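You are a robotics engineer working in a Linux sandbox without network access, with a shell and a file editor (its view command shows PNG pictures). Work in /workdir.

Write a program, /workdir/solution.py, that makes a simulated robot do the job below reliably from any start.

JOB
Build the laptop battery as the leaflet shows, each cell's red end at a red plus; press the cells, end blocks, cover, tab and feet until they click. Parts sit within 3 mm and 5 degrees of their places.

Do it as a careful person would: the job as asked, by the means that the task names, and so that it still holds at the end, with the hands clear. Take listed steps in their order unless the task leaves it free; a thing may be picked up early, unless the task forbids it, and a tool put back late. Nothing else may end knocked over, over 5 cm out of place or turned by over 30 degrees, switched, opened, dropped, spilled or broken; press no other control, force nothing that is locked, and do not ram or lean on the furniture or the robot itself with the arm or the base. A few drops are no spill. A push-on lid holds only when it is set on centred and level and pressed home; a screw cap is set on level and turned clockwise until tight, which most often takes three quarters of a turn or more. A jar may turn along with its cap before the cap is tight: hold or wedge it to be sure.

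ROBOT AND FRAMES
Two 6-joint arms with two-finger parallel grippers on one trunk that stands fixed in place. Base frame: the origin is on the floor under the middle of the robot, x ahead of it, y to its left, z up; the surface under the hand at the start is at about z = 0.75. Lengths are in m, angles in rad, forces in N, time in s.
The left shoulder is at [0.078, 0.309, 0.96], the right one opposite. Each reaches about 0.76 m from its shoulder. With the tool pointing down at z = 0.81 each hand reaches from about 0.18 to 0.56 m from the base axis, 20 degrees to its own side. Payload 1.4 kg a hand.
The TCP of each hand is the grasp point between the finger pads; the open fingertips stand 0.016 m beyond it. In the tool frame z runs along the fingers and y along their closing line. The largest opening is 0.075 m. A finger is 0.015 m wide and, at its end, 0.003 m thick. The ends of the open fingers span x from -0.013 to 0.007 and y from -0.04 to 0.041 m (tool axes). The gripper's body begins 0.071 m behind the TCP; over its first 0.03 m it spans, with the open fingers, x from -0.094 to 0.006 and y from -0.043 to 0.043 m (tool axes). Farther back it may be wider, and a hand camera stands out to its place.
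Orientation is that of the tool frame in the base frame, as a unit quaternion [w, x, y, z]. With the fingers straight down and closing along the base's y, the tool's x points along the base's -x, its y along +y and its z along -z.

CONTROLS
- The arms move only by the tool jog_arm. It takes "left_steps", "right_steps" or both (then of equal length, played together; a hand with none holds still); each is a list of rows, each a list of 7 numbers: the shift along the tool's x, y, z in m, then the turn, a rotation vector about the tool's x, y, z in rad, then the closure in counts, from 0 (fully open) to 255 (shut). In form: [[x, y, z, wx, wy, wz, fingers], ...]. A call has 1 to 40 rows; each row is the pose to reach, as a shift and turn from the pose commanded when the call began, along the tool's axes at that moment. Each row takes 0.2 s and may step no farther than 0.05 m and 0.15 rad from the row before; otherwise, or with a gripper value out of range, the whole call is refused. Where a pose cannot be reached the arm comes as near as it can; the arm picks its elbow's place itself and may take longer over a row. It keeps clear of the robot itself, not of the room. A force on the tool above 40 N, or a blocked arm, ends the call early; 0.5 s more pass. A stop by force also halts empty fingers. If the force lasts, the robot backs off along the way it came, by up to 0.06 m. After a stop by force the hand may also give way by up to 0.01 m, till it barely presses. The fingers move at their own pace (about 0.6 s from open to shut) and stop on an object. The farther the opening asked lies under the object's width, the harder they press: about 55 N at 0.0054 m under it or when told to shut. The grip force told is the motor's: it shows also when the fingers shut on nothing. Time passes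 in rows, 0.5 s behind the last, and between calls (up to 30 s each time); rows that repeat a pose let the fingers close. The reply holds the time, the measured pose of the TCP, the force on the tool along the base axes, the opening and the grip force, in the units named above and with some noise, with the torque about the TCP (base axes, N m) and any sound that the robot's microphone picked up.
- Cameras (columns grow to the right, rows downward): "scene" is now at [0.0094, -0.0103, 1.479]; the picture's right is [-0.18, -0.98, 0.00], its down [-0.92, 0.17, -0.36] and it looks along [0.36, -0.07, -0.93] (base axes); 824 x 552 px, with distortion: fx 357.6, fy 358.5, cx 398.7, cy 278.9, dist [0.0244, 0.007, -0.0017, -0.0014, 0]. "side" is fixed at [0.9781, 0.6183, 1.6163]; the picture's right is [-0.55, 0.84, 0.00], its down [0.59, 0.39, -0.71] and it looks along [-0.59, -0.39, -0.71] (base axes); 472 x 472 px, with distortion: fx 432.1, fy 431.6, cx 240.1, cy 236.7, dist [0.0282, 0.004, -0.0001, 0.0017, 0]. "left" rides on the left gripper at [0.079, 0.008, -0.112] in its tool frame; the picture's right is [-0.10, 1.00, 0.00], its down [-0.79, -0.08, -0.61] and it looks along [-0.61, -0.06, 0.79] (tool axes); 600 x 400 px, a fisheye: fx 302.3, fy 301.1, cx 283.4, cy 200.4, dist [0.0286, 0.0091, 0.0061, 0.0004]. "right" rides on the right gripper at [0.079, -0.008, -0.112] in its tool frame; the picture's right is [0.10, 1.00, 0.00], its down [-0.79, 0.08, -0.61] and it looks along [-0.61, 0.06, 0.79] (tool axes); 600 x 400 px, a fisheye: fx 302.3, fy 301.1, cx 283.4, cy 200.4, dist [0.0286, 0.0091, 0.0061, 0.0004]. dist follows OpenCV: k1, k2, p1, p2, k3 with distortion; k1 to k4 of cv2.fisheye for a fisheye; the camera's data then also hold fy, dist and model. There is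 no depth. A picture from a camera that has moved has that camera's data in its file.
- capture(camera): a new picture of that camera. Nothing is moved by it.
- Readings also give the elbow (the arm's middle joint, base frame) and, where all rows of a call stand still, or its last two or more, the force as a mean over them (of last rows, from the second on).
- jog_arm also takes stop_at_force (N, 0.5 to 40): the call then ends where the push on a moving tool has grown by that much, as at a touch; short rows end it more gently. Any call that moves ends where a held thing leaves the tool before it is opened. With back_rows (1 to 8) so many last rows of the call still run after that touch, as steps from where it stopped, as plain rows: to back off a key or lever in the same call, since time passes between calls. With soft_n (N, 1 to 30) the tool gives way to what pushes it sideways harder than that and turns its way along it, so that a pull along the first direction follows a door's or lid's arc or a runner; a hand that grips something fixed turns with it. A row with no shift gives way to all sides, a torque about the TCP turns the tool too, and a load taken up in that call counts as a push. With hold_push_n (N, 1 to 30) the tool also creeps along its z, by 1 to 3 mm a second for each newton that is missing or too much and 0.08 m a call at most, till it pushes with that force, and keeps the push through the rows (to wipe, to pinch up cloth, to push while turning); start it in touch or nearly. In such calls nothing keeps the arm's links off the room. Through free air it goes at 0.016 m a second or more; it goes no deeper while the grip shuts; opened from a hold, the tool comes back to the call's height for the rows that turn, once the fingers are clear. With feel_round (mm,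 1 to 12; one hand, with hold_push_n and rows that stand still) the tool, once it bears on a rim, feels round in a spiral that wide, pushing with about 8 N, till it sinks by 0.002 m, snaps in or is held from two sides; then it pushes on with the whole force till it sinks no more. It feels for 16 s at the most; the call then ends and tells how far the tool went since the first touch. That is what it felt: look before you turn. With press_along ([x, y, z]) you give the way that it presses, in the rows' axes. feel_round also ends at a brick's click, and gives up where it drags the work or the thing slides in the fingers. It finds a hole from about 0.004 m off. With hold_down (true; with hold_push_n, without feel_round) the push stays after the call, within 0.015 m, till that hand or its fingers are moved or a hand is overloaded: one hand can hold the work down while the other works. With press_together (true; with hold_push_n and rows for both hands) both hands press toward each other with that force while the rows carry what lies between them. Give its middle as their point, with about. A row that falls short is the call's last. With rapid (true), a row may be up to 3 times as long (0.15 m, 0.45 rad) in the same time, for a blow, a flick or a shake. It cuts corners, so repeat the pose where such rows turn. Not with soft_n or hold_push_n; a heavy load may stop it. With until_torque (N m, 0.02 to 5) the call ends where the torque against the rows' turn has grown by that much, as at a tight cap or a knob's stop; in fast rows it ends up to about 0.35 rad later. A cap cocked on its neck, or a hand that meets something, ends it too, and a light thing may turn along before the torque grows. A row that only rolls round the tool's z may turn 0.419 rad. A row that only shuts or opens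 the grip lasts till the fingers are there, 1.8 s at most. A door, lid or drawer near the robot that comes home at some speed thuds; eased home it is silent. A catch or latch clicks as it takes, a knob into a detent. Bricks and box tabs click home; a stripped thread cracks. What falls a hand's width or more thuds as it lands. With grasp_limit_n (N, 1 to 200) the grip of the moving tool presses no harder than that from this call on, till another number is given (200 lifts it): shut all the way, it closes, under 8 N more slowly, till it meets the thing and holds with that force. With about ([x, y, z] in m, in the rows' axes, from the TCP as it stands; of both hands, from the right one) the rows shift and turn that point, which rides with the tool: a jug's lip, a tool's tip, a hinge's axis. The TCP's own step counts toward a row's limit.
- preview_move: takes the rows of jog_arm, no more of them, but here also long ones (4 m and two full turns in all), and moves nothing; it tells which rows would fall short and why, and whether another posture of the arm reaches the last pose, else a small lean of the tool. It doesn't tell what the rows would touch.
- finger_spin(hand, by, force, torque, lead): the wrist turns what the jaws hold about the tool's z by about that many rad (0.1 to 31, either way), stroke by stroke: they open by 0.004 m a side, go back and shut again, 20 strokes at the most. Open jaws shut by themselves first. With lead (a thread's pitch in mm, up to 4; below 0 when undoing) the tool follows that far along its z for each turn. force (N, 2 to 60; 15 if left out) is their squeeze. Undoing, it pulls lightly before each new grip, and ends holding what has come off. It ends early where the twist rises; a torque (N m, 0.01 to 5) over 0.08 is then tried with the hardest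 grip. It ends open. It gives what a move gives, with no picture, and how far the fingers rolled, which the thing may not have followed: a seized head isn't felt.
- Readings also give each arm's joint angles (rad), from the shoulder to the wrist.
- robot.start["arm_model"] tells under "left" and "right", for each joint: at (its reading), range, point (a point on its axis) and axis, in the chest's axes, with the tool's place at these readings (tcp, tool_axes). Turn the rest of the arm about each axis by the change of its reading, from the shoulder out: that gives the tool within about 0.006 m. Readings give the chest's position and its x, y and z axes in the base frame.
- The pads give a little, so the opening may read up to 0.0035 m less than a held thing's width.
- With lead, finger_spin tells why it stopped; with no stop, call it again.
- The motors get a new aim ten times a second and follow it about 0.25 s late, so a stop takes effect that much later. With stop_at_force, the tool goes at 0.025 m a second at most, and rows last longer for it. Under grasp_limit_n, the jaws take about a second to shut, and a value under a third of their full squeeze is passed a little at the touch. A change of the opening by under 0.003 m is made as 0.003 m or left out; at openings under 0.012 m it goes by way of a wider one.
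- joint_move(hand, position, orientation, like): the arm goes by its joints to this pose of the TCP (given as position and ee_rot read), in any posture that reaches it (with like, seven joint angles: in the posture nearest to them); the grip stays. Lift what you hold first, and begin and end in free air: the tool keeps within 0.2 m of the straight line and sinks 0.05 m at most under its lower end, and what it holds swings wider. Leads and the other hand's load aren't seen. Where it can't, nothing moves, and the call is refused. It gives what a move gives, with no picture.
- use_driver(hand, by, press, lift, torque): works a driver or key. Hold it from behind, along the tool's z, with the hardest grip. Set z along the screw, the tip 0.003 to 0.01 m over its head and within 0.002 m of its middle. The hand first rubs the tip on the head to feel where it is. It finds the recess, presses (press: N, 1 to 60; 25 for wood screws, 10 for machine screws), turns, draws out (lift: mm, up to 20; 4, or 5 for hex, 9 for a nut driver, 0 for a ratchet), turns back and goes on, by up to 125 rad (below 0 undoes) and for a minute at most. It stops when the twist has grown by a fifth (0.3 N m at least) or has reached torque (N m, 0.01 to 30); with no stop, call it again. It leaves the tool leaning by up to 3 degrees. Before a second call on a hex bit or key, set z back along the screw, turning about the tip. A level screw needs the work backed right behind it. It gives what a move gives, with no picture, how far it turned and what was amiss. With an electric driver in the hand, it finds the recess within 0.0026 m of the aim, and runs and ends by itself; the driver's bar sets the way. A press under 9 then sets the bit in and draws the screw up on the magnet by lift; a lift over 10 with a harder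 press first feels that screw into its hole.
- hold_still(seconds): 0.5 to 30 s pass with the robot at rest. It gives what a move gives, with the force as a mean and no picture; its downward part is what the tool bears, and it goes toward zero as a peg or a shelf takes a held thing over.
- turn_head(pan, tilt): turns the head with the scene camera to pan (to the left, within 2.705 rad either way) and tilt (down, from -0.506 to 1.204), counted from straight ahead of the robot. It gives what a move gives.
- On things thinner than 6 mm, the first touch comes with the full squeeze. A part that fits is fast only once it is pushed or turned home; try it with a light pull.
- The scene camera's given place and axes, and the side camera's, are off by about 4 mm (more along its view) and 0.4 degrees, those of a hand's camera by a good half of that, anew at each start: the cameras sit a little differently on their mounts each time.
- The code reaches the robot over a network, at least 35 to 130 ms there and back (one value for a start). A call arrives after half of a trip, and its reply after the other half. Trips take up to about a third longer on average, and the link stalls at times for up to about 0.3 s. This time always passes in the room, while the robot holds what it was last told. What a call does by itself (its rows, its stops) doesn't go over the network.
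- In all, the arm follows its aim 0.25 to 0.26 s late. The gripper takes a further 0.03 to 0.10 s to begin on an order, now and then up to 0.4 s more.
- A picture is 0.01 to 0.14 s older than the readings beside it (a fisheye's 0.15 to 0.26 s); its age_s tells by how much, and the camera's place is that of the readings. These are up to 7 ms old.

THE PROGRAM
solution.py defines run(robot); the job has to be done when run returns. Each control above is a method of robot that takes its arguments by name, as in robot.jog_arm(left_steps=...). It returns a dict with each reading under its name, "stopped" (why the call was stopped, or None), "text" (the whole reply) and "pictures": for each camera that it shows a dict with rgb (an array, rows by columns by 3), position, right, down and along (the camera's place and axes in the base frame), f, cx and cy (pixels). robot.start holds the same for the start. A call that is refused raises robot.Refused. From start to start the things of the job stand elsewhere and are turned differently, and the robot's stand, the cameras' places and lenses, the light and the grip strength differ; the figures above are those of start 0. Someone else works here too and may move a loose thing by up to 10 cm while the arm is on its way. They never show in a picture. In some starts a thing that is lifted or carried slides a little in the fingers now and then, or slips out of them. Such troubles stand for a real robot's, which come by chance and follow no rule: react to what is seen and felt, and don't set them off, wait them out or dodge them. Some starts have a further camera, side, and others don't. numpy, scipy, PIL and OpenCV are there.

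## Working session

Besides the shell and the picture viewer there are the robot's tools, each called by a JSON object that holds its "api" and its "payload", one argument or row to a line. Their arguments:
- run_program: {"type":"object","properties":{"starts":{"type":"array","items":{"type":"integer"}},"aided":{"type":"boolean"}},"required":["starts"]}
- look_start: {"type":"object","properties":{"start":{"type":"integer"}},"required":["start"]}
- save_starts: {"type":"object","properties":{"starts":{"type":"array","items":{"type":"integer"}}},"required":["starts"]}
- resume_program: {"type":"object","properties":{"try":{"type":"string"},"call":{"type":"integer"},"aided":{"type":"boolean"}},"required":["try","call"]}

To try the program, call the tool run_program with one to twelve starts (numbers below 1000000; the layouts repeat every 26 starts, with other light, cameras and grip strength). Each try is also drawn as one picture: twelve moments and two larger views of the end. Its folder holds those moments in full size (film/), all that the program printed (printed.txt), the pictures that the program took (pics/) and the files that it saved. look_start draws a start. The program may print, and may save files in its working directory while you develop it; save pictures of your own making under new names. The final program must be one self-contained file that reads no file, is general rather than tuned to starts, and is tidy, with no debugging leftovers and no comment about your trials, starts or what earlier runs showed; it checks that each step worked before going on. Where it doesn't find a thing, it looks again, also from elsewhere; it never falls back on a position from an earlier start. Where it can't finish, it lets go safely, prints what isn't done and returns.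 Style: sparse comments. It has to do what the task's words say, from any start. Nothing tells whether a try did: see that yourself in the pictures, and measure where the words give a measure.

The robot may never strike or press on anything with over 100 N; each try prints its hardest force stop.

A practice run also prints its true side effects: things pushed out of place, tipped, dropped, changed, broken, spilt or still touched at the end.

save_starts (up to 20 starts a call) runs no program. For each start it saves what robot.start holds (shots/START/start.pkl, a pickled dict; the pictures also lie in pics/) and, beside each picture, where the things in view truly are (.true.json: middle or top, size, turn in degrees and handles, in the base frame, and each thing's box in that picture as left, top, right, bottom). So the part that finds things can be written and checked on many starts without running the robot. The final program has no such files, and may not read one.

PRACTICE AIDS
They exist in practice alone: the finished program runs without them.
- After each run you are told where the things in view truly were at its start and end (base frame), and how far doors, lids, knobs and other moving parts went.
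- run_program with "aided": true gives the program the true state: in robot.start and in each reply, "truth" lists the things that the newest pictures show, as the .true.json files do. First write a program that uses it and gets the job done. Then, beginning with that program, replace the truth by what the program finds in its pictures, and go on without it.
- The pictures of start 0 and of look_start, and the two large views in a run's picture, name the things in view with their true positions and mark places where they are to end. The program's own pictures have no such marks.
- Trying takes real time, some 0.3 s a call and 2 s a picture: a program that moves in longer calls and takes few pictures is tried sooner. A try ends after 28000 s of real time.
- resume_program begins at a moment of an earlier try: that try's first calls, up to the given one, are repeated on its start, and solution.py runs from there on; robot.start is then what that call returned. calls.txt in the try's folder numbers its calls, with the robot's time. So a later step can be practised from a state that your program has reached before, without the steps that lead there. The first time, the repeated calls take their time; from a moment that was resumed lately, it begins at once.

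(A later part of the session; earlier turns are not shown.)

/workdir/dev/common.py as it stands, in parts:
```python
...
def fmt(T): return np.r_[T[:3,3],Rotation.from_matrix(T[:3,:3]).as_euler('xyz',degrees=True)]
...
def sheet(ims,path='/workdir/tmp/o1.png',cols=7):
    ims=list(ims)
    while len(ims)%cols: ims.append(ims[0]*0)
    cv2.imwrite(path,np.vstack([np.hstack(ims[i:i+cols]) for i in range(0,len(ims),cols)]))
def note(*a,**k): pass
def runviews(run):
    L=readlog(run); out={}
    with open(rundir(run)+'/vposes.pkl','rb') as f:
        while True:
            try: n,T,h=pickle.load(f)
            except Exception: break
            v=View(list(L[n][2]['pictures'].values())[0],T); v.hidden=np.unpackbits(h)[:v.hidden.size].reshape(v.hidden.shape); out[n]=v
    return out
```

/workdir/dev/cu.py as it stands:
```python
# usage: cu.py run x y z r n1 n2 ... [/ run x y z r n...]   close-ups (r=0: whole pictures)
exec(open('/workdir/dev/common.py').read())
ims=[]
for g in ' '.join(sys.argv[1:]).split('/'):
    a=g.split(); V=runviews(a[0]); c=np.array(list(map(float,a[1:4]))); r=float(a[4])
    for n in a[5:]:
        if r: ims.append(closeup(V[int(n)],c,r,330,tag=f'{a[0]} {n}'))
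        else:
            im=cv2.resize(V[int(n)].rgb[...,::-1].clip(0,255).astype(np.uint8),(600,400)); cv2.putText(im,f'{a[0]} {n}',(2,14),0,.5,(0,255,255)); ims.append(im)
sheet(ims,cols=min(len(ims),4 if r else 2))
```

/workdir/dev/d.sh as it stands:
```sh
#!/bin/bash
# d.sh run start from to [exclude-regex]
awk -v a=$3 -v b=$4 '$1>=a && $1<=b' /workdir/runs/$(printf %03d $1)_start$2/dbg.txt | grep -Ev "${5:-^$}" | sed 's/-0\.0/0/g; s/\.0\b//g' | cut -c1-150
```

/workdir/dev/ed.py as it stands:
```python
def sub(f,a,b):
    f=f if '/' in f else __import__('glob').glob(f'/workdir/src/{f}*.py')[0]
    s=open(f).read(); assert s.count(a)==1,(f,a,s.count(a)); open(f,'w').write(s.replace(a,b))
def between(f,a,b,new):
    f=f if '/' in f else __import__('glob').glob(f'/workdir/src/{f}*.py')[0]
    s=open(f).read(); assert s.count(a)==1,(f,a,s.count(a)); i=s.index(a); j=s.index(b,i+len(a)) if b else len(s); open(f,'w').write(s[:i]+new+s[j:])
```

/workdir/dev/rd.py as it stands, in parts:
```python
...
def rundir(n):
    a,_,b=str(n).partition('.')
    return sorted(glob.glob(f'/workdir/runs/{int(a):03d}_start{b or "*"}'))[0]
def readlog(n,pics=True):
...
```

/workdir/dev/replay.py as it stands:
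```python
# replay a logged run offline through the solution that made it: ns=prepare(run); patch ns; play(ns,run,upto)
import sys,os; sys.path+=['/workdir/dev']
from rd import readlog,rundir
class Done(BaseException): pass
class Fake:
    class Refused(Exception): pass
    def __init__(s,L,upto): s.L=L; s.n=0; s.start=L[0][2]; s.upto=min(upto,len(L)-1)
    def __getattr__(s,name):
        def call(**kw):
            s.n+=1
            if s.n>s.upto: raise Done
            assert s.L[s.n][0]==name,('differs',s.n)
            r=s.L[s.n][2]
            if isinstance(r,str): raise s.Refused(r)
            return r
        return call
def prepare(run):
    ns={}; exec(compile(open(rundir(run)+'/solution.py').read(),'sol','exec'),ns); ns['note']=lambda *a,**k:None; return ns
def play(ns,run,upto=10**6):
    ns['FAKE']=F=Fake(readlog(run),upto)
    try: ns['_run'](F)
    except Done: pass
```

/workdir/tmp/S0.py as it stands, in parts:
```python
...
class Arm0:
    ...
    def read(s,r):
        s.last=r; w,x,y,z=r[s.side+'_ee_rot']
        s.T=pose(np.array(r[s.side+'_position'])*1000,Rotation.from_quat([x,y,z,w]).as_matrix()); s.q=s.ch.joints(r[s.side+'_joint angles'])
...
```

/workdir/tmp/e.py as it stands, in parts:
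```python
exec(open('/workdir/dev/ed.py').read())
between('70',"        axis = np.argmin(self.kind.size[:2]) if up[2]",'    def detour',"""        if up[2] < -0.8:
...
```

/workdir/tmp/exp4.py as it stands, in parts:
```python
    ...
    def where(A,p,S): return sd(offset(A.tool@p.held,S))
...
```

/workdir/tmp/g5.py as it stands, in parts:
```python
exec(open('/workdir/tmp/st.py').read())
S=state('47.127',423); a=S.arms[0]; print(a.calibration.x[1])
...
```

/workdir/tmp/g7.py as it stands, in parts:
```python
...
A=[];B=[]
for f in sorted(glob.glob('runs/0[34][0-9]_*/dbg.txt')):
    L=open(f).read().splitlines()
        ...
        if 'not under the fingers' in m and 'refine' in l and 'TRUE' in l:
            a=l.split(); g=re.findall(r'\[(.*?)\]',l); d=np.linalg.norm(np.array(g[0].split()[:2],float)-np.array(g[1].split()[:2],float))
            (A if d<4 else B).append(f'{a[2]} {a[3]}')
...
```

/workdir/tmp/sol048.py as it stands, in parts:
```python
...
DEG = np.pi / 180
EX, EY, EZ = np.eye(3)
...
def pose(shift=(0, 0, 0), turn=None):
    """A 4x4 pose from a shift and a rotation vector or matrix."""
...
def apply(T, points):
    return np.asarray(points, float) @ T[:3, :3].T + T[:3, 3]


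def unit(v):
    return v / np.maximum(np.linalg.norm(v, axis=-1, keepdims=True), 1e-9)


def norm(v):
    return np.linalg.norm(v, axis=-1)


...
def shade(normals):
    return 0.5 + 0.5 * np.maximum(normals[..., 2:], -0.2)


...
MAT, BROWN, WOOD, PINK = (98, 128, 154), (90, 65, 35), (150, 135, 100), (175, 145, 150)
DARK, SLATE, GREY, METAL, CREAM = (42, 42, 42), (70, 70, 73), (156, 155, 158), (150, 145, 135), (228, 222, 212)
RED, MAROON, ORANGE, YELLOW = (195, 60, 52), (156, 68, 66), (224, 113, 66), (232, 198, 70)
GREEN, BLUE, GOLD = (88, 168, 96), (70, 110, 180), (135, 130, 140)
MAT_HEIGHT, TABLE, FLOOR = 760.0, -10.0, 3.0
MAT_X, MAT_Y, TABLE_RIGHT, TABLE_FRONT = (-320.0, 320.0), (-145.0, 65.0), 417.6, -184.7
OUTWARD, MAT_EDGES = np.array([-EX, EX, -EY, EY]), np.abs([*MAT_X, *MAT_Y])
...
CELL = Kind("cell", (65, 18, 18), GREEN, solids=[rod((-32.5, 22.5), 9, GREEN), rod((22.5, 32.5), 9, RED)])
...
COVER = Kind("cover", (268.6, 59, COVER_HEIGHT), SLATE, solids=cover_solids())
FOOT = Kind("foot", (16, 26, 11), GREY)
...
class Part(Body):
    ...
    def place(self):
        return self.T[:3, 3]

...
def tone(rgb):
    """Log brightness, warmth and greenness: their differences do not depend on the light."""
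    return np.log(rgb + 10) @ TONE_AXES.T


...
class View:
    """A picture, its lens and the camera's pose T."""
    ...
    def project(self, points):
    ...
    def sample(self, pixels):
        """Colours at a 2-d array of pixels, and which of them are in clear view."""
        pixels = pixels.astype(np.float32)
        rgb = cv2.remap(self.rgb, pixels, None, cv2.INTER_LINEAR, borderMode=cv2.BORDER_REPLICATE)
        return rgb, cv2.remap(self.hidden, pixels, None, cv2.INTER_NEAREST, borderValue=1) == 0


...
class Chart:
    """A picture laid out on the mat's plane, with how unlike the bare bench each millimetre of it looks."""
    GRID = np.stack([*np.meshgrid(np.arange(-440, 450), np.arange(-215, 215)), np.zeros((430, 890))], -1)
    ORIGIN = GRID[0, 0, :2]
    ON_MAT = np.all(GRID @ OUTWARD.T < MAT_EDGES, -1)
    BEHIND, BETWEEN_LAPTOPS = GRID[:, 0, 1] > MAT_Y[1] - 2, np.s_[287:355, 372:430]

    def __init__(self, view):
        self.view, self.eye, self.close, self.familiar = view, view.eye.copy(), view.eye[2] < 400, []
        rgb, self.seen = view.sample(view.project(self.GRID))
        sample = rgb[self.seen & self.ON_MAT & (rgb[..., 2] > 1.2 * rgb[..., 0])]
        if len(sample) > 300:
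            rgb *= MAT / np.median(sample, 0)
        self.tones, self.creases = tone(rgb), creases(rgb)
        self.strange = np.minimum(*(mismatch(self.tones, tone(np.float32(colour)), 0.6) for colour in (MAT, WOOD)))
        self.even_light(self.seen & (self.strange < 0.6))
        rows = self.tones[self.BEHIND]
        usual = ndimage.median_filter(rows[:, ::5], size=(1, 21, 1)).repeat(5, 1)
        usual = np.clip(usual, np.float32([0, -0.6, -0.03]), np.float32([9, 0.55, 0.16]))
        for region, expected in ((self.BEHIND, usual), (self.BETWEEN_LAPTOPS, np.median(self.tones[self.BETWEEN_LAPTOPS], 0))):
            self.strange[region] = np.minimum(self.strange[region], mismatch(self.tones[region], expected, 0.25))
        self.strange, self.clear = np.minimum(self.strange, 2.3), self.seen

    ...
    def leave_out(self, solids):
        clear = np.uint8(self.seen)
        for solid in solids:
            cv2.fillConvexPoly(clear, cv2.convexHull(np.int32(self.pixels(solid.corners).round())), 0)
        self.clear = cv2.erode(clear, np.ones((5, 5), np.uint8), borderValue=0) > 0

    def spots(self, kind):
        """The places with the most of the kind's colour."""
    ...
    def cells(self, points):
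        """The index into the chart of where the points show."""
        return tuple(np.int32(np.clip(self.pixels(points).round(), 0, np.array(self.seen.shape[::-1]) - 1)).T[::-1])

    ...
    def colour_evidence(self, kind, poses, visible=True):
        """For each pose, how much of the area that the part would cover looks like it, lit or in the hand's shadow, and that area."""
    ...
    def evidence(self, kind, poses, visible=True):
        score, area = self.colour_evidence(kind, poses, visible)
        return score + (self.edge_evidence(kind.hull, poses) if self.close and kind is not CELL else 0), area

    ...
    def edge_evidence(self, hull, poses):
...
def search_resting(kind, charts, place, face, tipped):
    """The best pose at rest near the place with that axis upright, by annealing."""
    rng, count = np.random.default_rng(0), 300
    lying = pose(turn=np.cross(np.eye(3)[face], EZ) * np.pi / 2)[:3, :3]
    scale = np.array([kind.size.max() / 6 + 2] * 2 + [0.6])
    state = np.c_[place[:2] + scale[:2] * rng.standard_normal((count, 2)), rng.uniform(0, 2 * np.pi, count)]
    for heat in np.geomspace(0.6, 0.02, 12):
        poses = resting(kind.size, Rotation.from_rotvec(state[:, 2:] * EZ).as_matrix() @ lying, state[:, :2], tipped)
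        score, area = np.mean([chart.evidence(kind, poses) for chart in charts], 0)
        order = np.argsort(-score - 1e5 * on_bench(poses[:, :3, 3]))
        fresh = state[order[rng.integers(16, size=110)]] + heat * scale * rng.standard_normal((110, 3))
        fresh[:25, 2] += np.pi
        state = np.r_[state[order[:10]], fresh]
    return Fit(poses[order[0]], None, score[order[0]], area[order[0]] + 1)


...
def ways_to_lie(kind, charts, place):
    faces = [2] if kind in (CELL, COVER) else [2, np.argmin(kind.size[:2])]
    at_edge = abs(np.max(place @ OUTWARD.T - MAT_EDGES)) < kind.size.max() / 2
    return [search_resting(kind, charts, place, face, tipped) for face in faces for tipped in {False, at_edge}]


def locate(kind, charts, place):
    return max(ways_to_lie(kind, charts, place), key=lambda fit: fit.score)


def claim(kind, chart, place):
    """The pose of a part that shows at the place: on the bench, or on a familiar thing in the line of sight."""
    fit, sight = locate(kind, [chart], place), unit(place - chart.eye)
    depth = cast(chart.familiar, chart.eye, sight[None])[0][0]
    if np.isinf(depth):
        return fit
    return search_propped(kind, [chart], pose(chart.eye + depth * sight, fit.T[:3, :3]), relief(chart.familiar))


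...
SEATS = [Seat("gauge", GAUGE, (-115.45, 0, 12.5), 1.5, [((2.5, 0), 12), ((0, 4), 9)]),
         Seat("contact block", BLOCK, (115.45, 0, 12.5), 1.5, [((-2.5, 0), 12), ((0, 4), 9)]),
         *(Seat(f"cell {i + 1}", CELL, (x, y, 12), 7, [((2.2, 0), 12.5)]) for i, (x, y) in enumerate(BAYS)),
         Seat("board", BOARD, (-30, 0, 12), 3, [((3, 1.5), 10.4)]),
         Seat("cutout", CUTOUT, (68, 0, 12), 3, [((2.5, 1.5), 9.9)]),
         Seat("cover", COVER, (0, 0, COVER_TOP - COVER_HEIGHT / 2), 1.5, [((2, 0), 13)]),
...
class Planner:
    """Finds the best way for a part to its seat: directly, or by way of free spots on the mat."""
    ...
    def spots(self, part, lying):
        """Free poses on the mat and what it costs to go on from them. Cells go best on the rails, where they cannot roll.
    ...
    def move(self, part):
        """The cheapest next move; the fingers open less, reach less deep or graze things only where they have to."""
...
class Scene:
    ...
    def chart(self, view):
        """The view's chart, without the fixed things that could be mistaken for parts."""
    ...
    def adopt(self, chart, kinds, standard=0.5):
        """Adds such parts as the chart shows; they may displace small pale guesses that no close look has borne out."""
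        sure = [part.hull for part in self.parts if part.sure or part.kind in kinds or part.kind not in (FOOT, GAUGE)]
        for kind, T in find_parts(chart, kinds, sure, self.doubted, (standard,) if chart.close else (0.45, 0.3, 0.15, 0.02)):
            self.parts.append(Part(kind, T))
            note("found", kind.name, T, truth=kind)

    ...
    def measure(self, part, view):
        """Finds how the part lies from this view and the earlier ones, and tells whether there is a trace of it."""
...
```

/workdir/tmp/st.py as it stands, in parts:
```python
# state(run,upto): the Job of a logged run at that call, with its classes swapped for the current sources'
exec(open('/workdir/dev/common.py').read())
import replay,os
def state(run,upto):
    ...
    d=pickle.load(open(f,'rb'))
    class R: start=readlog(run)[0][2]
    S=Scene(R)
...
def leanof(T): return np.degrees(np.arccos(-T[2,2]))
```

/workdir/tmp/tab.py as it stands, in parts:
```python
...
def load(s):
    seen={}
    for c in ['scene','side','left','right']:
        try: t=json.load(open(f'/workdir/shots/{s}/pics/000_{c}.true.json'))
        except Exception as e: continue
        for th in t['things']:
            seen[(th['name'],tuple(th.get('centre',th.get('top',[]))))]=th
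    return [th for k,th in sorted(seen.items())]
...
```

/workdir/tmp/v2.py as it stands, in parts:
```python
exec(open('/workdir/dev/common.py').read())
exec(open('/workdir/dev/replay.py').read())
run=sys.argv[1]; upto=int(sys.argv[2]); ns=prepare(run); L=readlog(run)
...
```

View /workdir/tmp/o1.png

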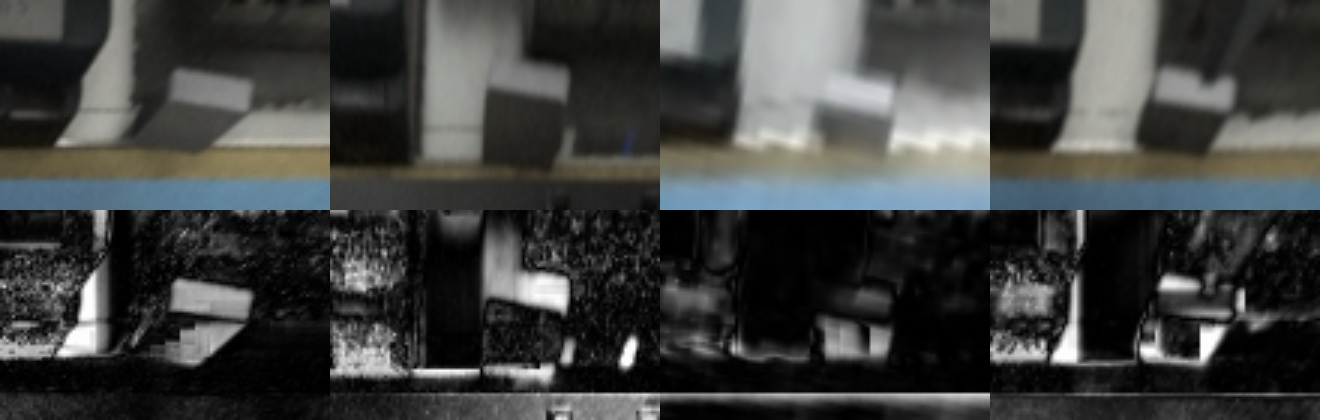

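```bash
cd /workdir && cat dev/rd.py; df -h /workdir | tail -1
```

```text
import pickle,cv2,glob
def rundir(n):
    a,_,b=str(n).partition('.')
    return sorted(glob.glob(f'/workdir/runs/{int(a):03d}_start{b or "*"}'))[0]
def readlog(n,pics=True):
    out=[]
    with open(rundir(n)+'/log.pkl','rb') as f:
        while True:
            try: e=pickle.load(f)
            except Exception: break
            if isinstance(e[2],dict) and pics:
                for p in e[2]['pictures'].values(): p['rgb']=cv2.imdecode(p['rgb'],1)
            out.append(e)
    return out
/dev/vda        252G   17G   65G  21% /
```

```bash
cd /workdir && python3 - <<'E'
exec(open('/workdir/dev/ed.py').read())
s=open('/workdir/dev/common.py').read()
if 'class Lazy' not in s:
    between('/workdir/dev/common.py','def runviews(run):',None,'''def runviews(run):
    L=readlog(run,False)
    class Lazy(dict):
        def __getitem__(s,n):
            T,h=dict.__getitem__(s,n); p=dict(list(L[n][2]['pictures'].values())[0]); p['rgb']=cv2.imdecode(p['rgb'],1)
            v=View(p,T); v.hidden=np.unpackbits(h)[:v.hidden.size].reshape(v.hidden.shape); return v
    out=Lazy()
    with open(rundir(run)+'/vposes.pkl','rb') as f:
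        while True:
            try: n,T,h=pickle.load(f)
            except Exception: break
            out[n]=(T,h)
    return out
''')
    sub('/workdir/dev/rd.py','def readlog(n,pics=True):','def readlog(n,pics=True,upto=10**6):')
    sub('/workdir/dev/rd.py','        while True:','        while len(out)<=upto:')
    sub('/workdir/dev/replay.py','Fake(readlog(run),upto)','Fake(readlog(run,True,upto),upto)')
    sub('/workdir/tmp/st.py','readlog(run)[0][2]','readlog(run,True,0)[0][2]')
E
python3 dev/cu.py 48.128 366 130 -5 50 4 460 462 464 / 48.128 170 50 5 80 267 270 338
```

```text
(no output)
```

View /workdir/tmp/o1.png

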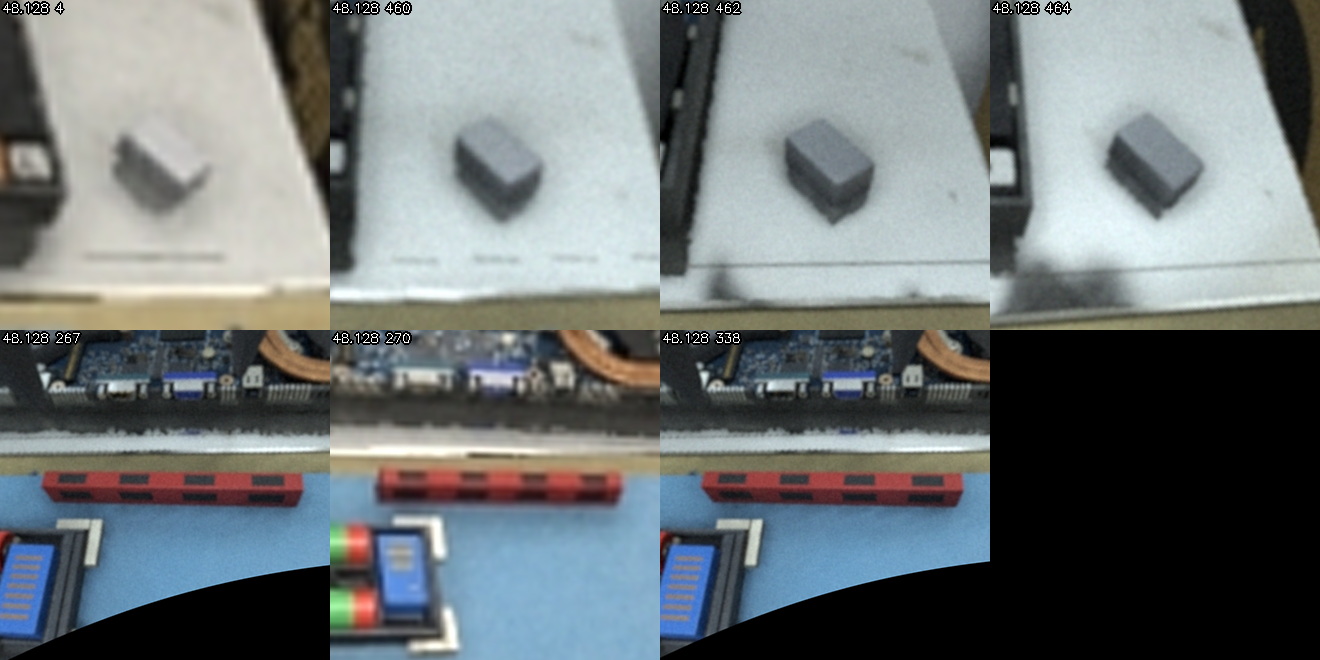

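```bash
cd /workdir && cat > tmp/g9.py <<'E'
exec(open('/workdir/dev/common.py').read())
G=Chart.GRID; PAP=np.all((G[...,:2]>(340,85))&(G[...,:2]<(410,200)),-1)
for r in ['48.128','48.160','48.117','47.126','47.113','48.153']:
    V=runviews(r); k=0
    for n in sorted(V):
        T=dict.__getitem__(V,n)[0]
        if T[2,3]>400 and n>10 or T[2,3]<400 and T[0,3]<230: continue
        v=V[n]; rgb,seen=v.sample(v.project(G)); m=rgb[seen&Chart.ON_MAT&(rgb[...,2]>1.2*rgb[...,0])]; p=rgb[seen&PAP]
        if len(p)>1000:
            print(r,n,len(m),len(p),np.median(p,0).round(),(np.median(p,0)*MAT/np.median(m,0)).round() if len(m)>300 else ''); k+=1
            if k>(5 if r=='48.128' else 1): break
E
python3 tmp/g9.py; grep -n "def tone" -A6 src/*.py; grep -n "def shade" -A4 src/*.py; grep -n "locate(\|ways_to_lie(\|search_resting(" src/*.py
```

```text
48.128 4 87978 7866 [202. 200. 192.] [165. 163. 164.]
48.128 59 29473 2130 [194. 206. 207.] [196. 187. 184.]
48.128 273 29938 7810 [177. 190. 191.] [165. 158. 157.]
48.128 275 53908 4165 [174. 186. 189.] [166. 158. 161.]
48.128 277 49129 7604 [192. 206. 207.] [178. 166. 170.]
48.128 303 28174 7829 [187. 200. 202.] [164. 158. 157.]
48.160 4 100704 7866 [156. 165. 169.] [166. 161. 163.]
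48.160 18 34168 1484 [166. 172. 172.] [193. 187. 182.]
48.117 4 120143 7866 [151. 164. 174.] [162. 158. 159.]
48.117 23 14329 5761 [152. 159. 164.] [166. 158. 155.]
47.126 4 99393 7866 [145. 154. 153.] [161. 158. 159.]
47.126 32 34529 2958 [163. 166. 160.] [164. 157. 155.]
47.113 4 88662 7866 [168. 167. 156.] [154. 153. 153.]
47.113 22 23117 4615 [161. 161. 150.] [151. 145. 142.]
48.153 4 84350 7866 [170. 166. 152.] [159. 157. 156.]
48.153 22 36779 7866 [152. 151. 140.] [146. 141. 139.]
src/50_vision.py:6:def tone(rgb):
src/50_vision.py-7-    """Log brightness, warmth and greenness: their differences do not depend on the light."""
src/50_vision.py-8-    return np.log(rgb + 10) @ TONE_AXES.T
src/50_vision.py-9-
src/50_vision.py-10-
src/50_vision.py-11-def told_pose(picture):
src/50_vision.py-12-    axes = np.column_stack([picture["right"], picture["down"], picture["along"]])
src/30_solid.py:55:def shade(normals):
src/30_solid.py-56-    return 0.5 + 0.5 * np.maximum(normals[..., 2:], -0.2)
src/30_solid.py-57-
src/30_solid.py-58-
src/30_solid.py-59-def cast(solids, eye, rays):
src/55_find.py:173:def search_resting(kind, charts, place, face, tipped):
src/55_find.py:214:def ways_to_lie(kind, charts, place):
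src/55_find.py:217:    return [search_resting(kind, charts, place, face, tipped) for face in faces for tipped in {False, at_edge}]
src/55_find.py:220:def locate(kind, charts, place):
src/55_find.py:221:    return max(ways_to_lie(kind, charts, place), key=lambda fit: fit.score)
src/55_find.py:226:    fit, sight = locate(kind, [chart], place), unit(place - chart.eye)
src/60_arm.py:324:    def relocate(self, view, bench, battery, others):
src/80_scene.py:115:        arm.relocate(view, self.bench.solids, self.battery.solids, rest)
src/80_scene.py:200:        fit = locate(kind, part.charts, part.place)
```

```bash
cd /workdir && cat > tmp/g10.py <<'E'
# dataset: every foot measurement near a true foot, with face colours and evidence at the refined true pose
exec(open('/workdir/dev/common.py').read())
import re
out=[]
for d in sorted(glob.glob('/workdir/runs/04[478]_*')):
    r=d[-12:].split('_')[0].lstrip('/0')+'.'+d.split('start')[1]; V=None; seen=set()
    for l in open(d+'/dbg.txt'):
        a=l.split()
        if a[1:3]==['measure','foot'] and 'TRUE' in l and int(a[0])<1000:
            g=[np.array(x.split(),float) for x in re.findall(r'\[(.*?)\]',l)]
            V=V or runviews(r); c=Chart(V[int(a[0])]); real=norm(g[0][:2]-g[1][:2])<12
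            T=pose(g[0][:3],Rotation.from_euler('xyz',g[0][3:],degrees=True).as_matrix())
            (col,),(area,)=c.colour_evidence(FOOT,T[None]); e=c.edge_evidence(FOOT.hull,T[None])[0]
            P=apply(T,FOOT.points*np.where(FOOT.normals==0,.7,1)); N=FOOT.normals@T[:3,:3].T; vis=N@unit(c.eye-T[:3,3])>.25
            t=c.tones[c.cells(P)][:,0]-tone(.95*FOOT.colour*shade(N))[:,0]
            top,side=[np.median(t[m]) if m.any() else np.nan for m in (vis&(N[:,2]>.8),vis&(N[:,2]<.5))]
            out.append((r,int(a[0]),real,g[0][:2],a[4],col/max(area,1),e/max(area,1),top,side))
pickle.dump(out,open('/workdir/tmp/feet.pkl','wb'))
R=[o for o in out if o[2]]; F=[o for o in out if not o[2]]
for k in (5,6,7,8): print(np.nanpercentile([o[k] for o in R],[0,5,25,50,75,95,100]))
f=lambda o:f'{o[0]} {o[1]} {o[3].round()} {o[4]} col {o[5]:.2f} edge {o[6]:.2f} top {o[7]:.2f} side {o[8]:.2f}'
for o in sorted(R,key=lambda o:o[5]+o[6])[:12]: print('real',f(o))
for o in sorted(F,key=lambda o:-o[6])[:14]: print('fake',f(o))
E
python3 tmp/g10.py 2>&1 | grep -v Gimb
```

```text
[0.02 0.17 0.44 0.72 0.83 0.91 0.94]
[-0.05  0.13  0.19  0.23  0.29  0.37  0.53]
[-0.49 -0.25 -0.01  0.08  0.12  0.23  0.34]
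[-0.67 -0.6  -0.1   0.07  0.15  0.27  0.32]
real 47.114 367 [174.  82.] False col 0.03 edge 0.01 top -0.02 side 0.13
real 48.117 396 [ 377. -130.] False col 0.17 edge -0.05 top -0.05 side nan
real 48.128 704 [367. 132.] False col 0.03 edge 0.22 top -0.05 side -0.16
real 48.128 921 [367. 132.] False col 0.02 edge 0.24 top -0.01 side -0.03
real 48.128 464 [367. 131.] False col 0.03 edge 0.25 top -0.02 side -0.10
real 48.128 462 [365. 124.] True col 0.10 edge 0.22 top -0.01 side 0.00
real 48.153 425 [95. 82.] False col 0.28 edge 0.06 top -0.25 side -0.55
real 44.102 318 [-8. 77.] True col 0.27 edge 0.07 top 0.05 side 0.13
real 47.127 472 [95. 82.] True col 0.24 edge 0.13 top -0.32 side -0.65
real 44.108 500 [61. 81.] True col 0.23 edge 0.19 top -0.05 side -0.40
real 48.128 417 [-7. 77.] True col 0.31 edge 0.10 top 0.01 side 0.08
real 47.127 418 [95. 82.] True col 0.25 edge 0.18 top -0.27 side -0.61
fake 48.128 684 [110. -20.] False col -0.08 edge 0.40 top nan side nan
fake 48.128 938 [-287.  -41.] False col -0.47 edge 0.37 top -0.12 side 0.78
fake 48.128 770 [-287.  -41.] False col -0.48 edge 0.36 top -0.13 side 0.78
fake 48.128 601 [-287.  -41.] False col -0.47 edge 0.36 top -0.12 side 0.78
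fake 48.128 486 [-287.  -41.] False col -0.48 edge 0.36 top -0.12 side 0.79
fake 48.128 721 [-270.  -41.] False col -0.45 edge 0.35 top -0.13 side 0.75
fake 48.128 810 [135.  68.] False col -0.90 edge 0.32 top -0.21 side nan
fake 48.128 554 [149.  68.] False col -0.90 edge 0.30 top -0.17 side nan
fake 44.102 377 [-281.   17.] False col -0.48 edge 0.28 top -0.14 side 0.75
fake 48.128 693 [-287.   18.] False col -0.48 edge 0.27 top -0.12 side 0.76
fake 44.102 314 [-287.   18.] False col -0.49 edge 0.27 top -0.13 side nan
fake 48.134 415 [-287.   17.] False col -0.39 edge 0.27 top -0.11 side 0.78
fake 44.108 464 [-191.  -40.] False col -0.48 edge 0.27 top -0.05 side nan
fake 48.134 367 [-192.  -40.] False col -0.43 edge 0.26 top -0.07 side nan
```

```bash
cd /workdir && python3 - <<'E'
exec(open('/workdir/dev/ed.py').read())
between('55',"        sample = rgb[self.seen & self.ON_MAT","        self.tones, self.creases",'''        for known, colour in ((self.ON_MAT & (rgb[..., 2] > 1.2 * rgb[..., 0]), MAT), (self.ON_PAPER, PAPER_WHITE)):
            if np.sum(known & self.seen) > 300:
                rgb *= colour / np.median(rgb[known & self.seen], 0)
                break
''')
sub('55',"""    BEHIND, BETWEEN""","""    ON_PAPER = np.all((GRID > (340, 85, -1)) & (GRID < (405, 200, 1)), -1)
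    BEHIND, BETWEEN""")
sub('40',"GREEN, BLUE, GOLD = (88, 168, 96), (70, 110, 180), (135, 130, 140)","GREEN, BLUE, GOLD, PAPER_WHITE = (88, 168, 96), (70, 110, 180), (135, 130, 140), (172, 166, 166)")
E
cat > tmp/g3.py <<'E'
exec(open('/workdir/tmp/st.py').read())
V=runviews('48.128'); ims=[]; T=pose((366.6,131.5,-4.5),EZ*-144.5*DEG)
for n in (4,460,462,464):
    c=Chart(V[n]); (col,),(area,)=c.colour_evidence(FOOT,T[None]); print(n,(c.seen&c.ON_MAT).sum(),col/area,c.edge_evidence(FOOT.hull,T[None])[0]/area,c.tones[340,810-20],c.tones[c.cells(T[None,:3,3]+5*EZ)],tone(np.float32(GREY)))
    rgb,_=V[n].sample(V[n].project(Chart.GRID[300:380,760:870]))
    ims.append(np.vstack([cv2.resize(np.uint8(x[::-1].clip(0,255)),None,fx=2,fy=2) for x in (rgb[...,::-1],np.dstack([c.strange[300:380,760:870]*110]*3))]))
sheet(ims,cols=4)
E
python3 tmp/g3.py
```

```text
4 133551 0.10447744606048638 0.12383643550329926 [4.45 0.   0.  ] [[ 5.16 -0.04 -0.03]] [ 5.11 -0.02 -0.02]
460 34345 0.23841224771683883 0.17544940417390295 [ 5.24  0.05 -0.01] [[ 5.07  0.   -0.03]] [ 5.11 -0.02 -0.02]
462 289 0.2864218428839837 0.12743411477989083 [ 5.25  0.04 -0.04] [[ 4.97 -0.02 -0.04]] [ 5.11 -0.02 -0.02]
464 21 0.34742497802990213 0.25012376697177 [ 4.63  0.03 -0.04] [[ 4.94 -0.03 -0.03]] [ 5.11 -0.02 -0.02]
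```

View /workdir/tmp/o1.png

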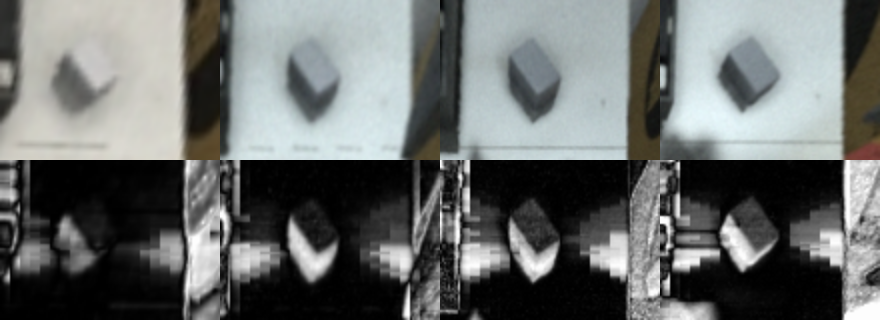

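```bash
cd /workdir && python3 - <<'E'
exec(open('/workdir/dev/ed.py').read())
sub('55',"    BEHIND, BETWEEN_LAPTOPS = GRID[:, 0, 1] > MAT_Y[1] - 2, np.s_[287:355, 372:430]","    BEHIND, PAPER_STRIPS = GRID[:, 0, 1] > MAT_Y[1] - 2, (np.s_[287:355, 372:430], np.s_[295:, 765:857])")
sub('55',"((self.BEHIND, usual), (self.BETWEEN_LAPTOPS, np.median(self.tones[self.BETWEEN_LAPTOPS], 0)))","[(self.BEHIND, usual)] + [(strip, np.median(self.tones[strip], 0)) for strip in self.PAPER_STRIPS]")
sub('55','''def search_resting(kind, charts, place, face, tipped):
    """The best pose at rest near the place with that axis upright, by annealing."""''','''def search_resting(kind, charts, guess, face, tipped):
    """The best pose at rest near the guess with that axis upright, by annealing."""''')
sub('55',"""    state = np.c_[place[:2] + scale[:2] * rng.standard_normal((count, 2)), rng.uniform(0, 2 * np.pi, count)]
""","""    state = np.c_[guess[:2, 3] + scale[:2] * rng.standard_normal((count, 2)), rng.uniform(0, 2 * np.pi, count)]
    long = np.argmax(kind.size)
    state[:30] = np.r_[guess[:2, 3], np.arctan2(guess[1, long], guess[0, long]) - long * np.pi / 2] + rng.normal(0, (2, 2, 0.03), (30, 3))
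""")
sub('55',"rng, count = np.random.default_rng(0), 300","rng, count = np.random.default_rng(0), 330")
between('55','def ways_to_lie(','def claim(','''def locate(kind, charts, guess):
    """The best of the ways in which the part can lie."""
    faces = [2] if kind in (CELL, COVER) else [2, np.argmin(kind.size[:2])]
    at_edge = abs(np.max(OUTWARD @ guess[:3, 3] - MAT_EDGES)) < kind.size.max() / 2
    return max((search_resting(kind, charts, guess, face, tipped) for face in faces for tipped in {False, at_edge}), key=lambda fit: fit.score)


''')
sub('55',"locate(kind, [chart], place)","locate(kind, [chart], pose(place))")
sub('80',"locate(kind, part.charts, part.place)","locate(kind, part.charts, part.T)")
E
sed -i 's/for o in sorted(F,key=lambda o:-o\[6\])\[:14\]/for o in sorted(F,key=lambda o:-o[5]-o[6])[:9]/; s/\[:12\]: print(.real/[:7]: print('"'"'real/' tmp/g10.py; python3 tmp/g10.py 2>&1 | grep -v Gimb; grep -n "cell 6" runs/048_start149/dbg.txt
```

```text
[0.03 0.21 0.44 0.72 0.83 0.91 0.94]
[-0.05  0.13  0.19  0.23  0.29  0.37  0.53]
[-0.49 -0.25 -0.02  0.08  0.12  0.23  0.34]
[-0.67 -0.6  -0.11  0.07  0.15  0.27  0.32]
real 47.114 367 [174.  82.] False col 0.03 edge 0.01 top -0.02 side 0.13
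real 48.117 396 [ 377. -130.] False col 0.17 edge -0.05 top -0.05 side nan
real 48.153 425 [95. 82.] False col 0.28 edge 0.06 top -0.25 side -0.55
real 44.102 318 [-8. 77.] True col 0.27 edge 0.07 top 0.05 side 0.13
real 47.127 472 [95. 82.] True col 0.24 edge 0.13 top -0.32 side -0.65
real 44.102 392 [365. 124.] True col 0.18 edge 0.22 top 0.05 side 0.11
real 44.108 500 [61. 81.] True col 0.23 edge 0.19 top -0.05 side -0.40
fake 48.128 454 [123. -30.] False col 0.72 edge 0.19 top -0.56 side -0.20
fake 48.128 687 [123. -30.] False col 0.71 edge 0.18 top -0.58 side -0.20
fake 48.128 904 [90. 10.] False col 0.82 edge -0.17 top -0.69 side -0.06
fake 48.128 684 [110. -20.] False col -0.08 edge 0.40 top nan side nan
fake 47.134 467 [-43.  95.] True col -0.06 edge 0.12 top 0.14 side 0.73
fake 47.134 560 [-43.  94.] True col -0.05 edge 0.09 top 0.14 side 0.68
fake 47.134 440 [-43.  95.] True col -0.06 edge 0.09 top 0.15 side 0.72
fake 47.134 504 [-43.  94.] True col -0.04 edge 0.07 top 0.15 side 0.72
fake 47.134 430 [-43.  95.] True col -0.05 edge 0.08 top 0.17 side 0.78
278:319 ===== cell 6 
```

```bash
cd /workdir && grep -n "TROUBLE\|=====" runs/048_start149/dbg.txt | head -11 | cut -c1-60 | tr '\n' ';'; echo; dev/d.sh 48 149 319 352 "shell|touch|look|found [^c]|found c[uo]"
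```

```text
27:22 ===== gauge ;55:52 ===== contact block ;81:80 ===== cell 1 ;92:92 TROUBLE the right arm stopped short: stopped in row 6 ;133:136 ===== cell 2 ;172:184 ===== cell 3 ;212:237 ===== cell 4 ;252:287 ===== cell 5 ;278:319 ===== cell 6 ;329:398 TROUBLE no cell is to be seen ;419:532 TROUBLE no cell is to be seen ;
319 ===== cell 6 
322 head view 0.61 
333 found cell [-54.1 -6.6 29.7 -9.1 -0.6 -3.3] TRUE [-65.6 0.4 20] y-1 t11
335 measure cell 0.35 True [-60.7 -7.4 29.9 -26.8 -0.6 -2.7] TRUE [-65.6 0.4 20] y-1 t11
335 refine cell 0.56/135 True [-60.2 -7.4 28.5 -26.7 -4.6 -4.8] TRUE [-65.6 0.4 20] y-1 t11
337 measure cell 0.24 False [-63.8 -8.5 30.1 -32.4 -0.7 -3.2] TRUE [-65.6 0.4 20] y-1 t11
337 refine cell 0.51/128 True [-65.1 -8 28.6 -32.4 -4.4 -5.2] TRUE [-65.6 0.4 20] y-1 t11
340 head view 0.62 
```

```bash
cd /workdir && dev/d.sh 48 149 80 112 "shell|touch|look|found [^c]|found c[uo]|landed|refine" | cut -c1-120; python3 dev/cu.py 48.149 -65 0 15 60 322 333 335 337
```

```text
80 ===== cell 1 
82 measure cell 0.81 True [-183.9 -39.4 9 0 0 0.7] TRUE [-181.9 -41 9] y0 t2
82 plan right 1.61 True take [-183.3 -49.2 25.6 -179.4 52 -90.1] leave [-68.4 10 36.7 -180 46 -90] 
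88 width 64.00 65.00 10.00 
89 hold 0.48/35 [-0.4 0.2 -0.2 0 0 0.1] 64.00 
92 TROUBLE the right arm stopped short: stopped in row 6 (right hand): the held thing left the tool; the commanded pose 
100 head view 0.58 
100 found cell [-182.1 -98.8 9 0 0 180] TRUE [-181.8 -99.3 9] y-180 t2
100 found cell [-279.4 -40.1 9 0 0 -179.6] TRUE [-277.4 -41 9] y-180 t2
100 found cell [-183.1 17.7 9 0 0 -0.3] TRUE [-182 17.3 9] y0 t2
100 found cell [-265.6 -95.8 9 0 0 157.4] TRUE [-263.4 -97.8 11] y157 t54
100 found cell [-294.4 9.3 9 0 0 -37] TRUE [-292.6 7.7 11] y-37 t11
105 measure cell 0.81 True [-182.8 18.2 9 0 0 0.1] TRUE [-182 17.3 9] y0 t2
105 plan left 1.86 True take [-182.9 10.2 26.6 -179 46 -89.9] leave [-68.7 8.2 35.8 180 52 -90] 
```

View /workdir/tmp/o1.png

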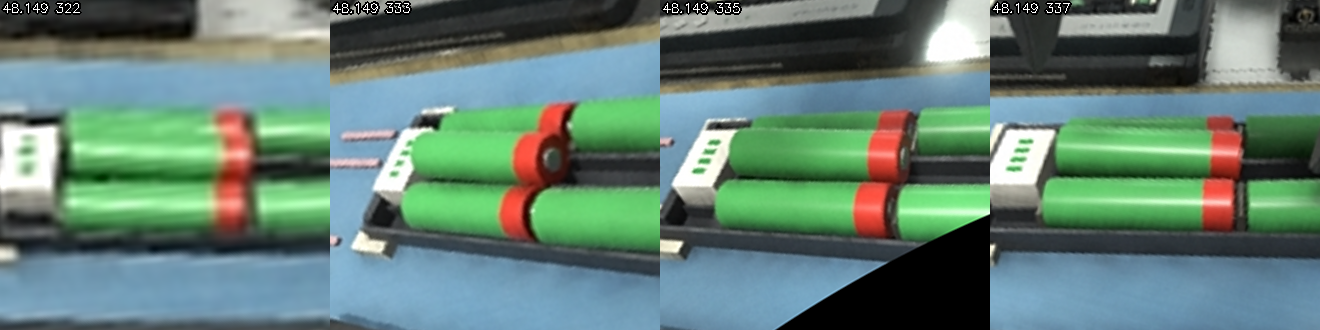

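```bash
cd /workdir && python3 - <<'E'
exec(open('/workdir/dev/ed.py').read())
between('55',"    for solid in sorted(solids, key=lambda solid: solid.corners[:, 2].max()):","    return cv2.erode(heights",'''    for solid in solids:
        under = cv2.fillConvexPoly(np.zeros(heights.shape, np.uint8), cv2.convexHull(np.int32((solid.corners[:, :2] - Chart.ORIGIN).round())), 1) > 0
        up = solid.normals[:, 2] > 0.1
        faces = -(Chart.GRID[under] @ solid.normals[up].T + solid.offsets[up]) / solid.normals[up, 2]
        heights[under] = np.maximum(heights[under], faces.min(1))
''')
E
dev/d.sh 48 149 93 104 "found" | cut -c1-100; cat > tmp/g3.py <<'E'
exec(open('/workdir/tmp/st.py').read())
V=runviews('48.149'); S=state('48.149',101)
n=[n for n in V if 100<n<105][0]; c=S.chart(V[n]); c.leave_out([p.hull for p in S.parts]); print(n,c.spots(CELL)[:3])
for p in c.spots(CELL)[:2]: f=claim(CELL,c,p); print(fmt(f.T),f.score/f.count,f.count,CELL.areas.sum()/5)
print(c.evidence(CELL,pose((-65.6,.4,20))[None]))
S=state('48.149',332); t=time.time()
S.adopt(S.chart(V[333]),[CELL]); p=S.parts[-1]; print(p.kind.name,fmt(p.T),time.time()-t)
def note(*a,**k): print(*[fmt(x) if np.ndim(x)==2 else x for x in a])
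for n in (335,337): print(S.measure(p,V[n]),p.sure)
m=Planner(S,SEATS[7]).move(p); print(m and (m.arm.side,m.cost,fmt(m.take),leanof(m.take),m.gap,m.width))
E
python3 tmp/g3.py
```

```text
96 look r 0.80/317 0.68/865 [0.1 -0.3 1 0.1 0 0] 
96 shell 0.83/386 0.71/1323 [0 0.7 -0.2 -0.2 0 -0.1] 
100 head view 0.58 
103 look r 0.70/245 0.77/880 [1.2 -0.6 0.1 -0.1 -0.1 0] 
Trouble: the right arm stopped short: stopped in row 6 (right hand): the held thing left the tool; the commanded pose is now the measured one
103 [array([-87.5,  22.4,   5. ]), array([-1.8, 92.5,  5. ])]
[-83.6   2.7  25.4  -1.5  12.4  -7.7] 0.6902690356426132 496.27961484320184 826.3465649596204
[ 30.4  94.    4.3   3.1   8.8 109.7] -0.9582795540053244 37.55397207655808 826.3465649596204
(array([-433.6]), array([853.9]))
Trouble: the right arm stopped short: stopped in row 6 (right hand): the held thing left the tool; the commanded pose is now the measured one
cell [-68.3  -0.   19.2 -10.6   1.4  -1.1] 1.727952241897583
measure cell 0.4279101465681204 True [-67.2   1.   19.4 -23.7   2.1  -0.5]
refine cell 0.55/114 True [-66.9   0.5  19.  -23.6   1.2  -0.7]
True True
measure cell 0.3553854883733417 True [-66.3   1.   20.2 -18.7   0.6  -2. ]
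refine cell 0.58/92 True [-66.5   1.3  19.2 -18.7  -0.4  -1.8]
True True
('right', np.float64(1.678045495537749), array([ -66.9,   -4.9,   37.7, -179.5,   40.3,  -91.5]), np.float64(40.3504723332784), 10.0, np.float64(65.0))
```

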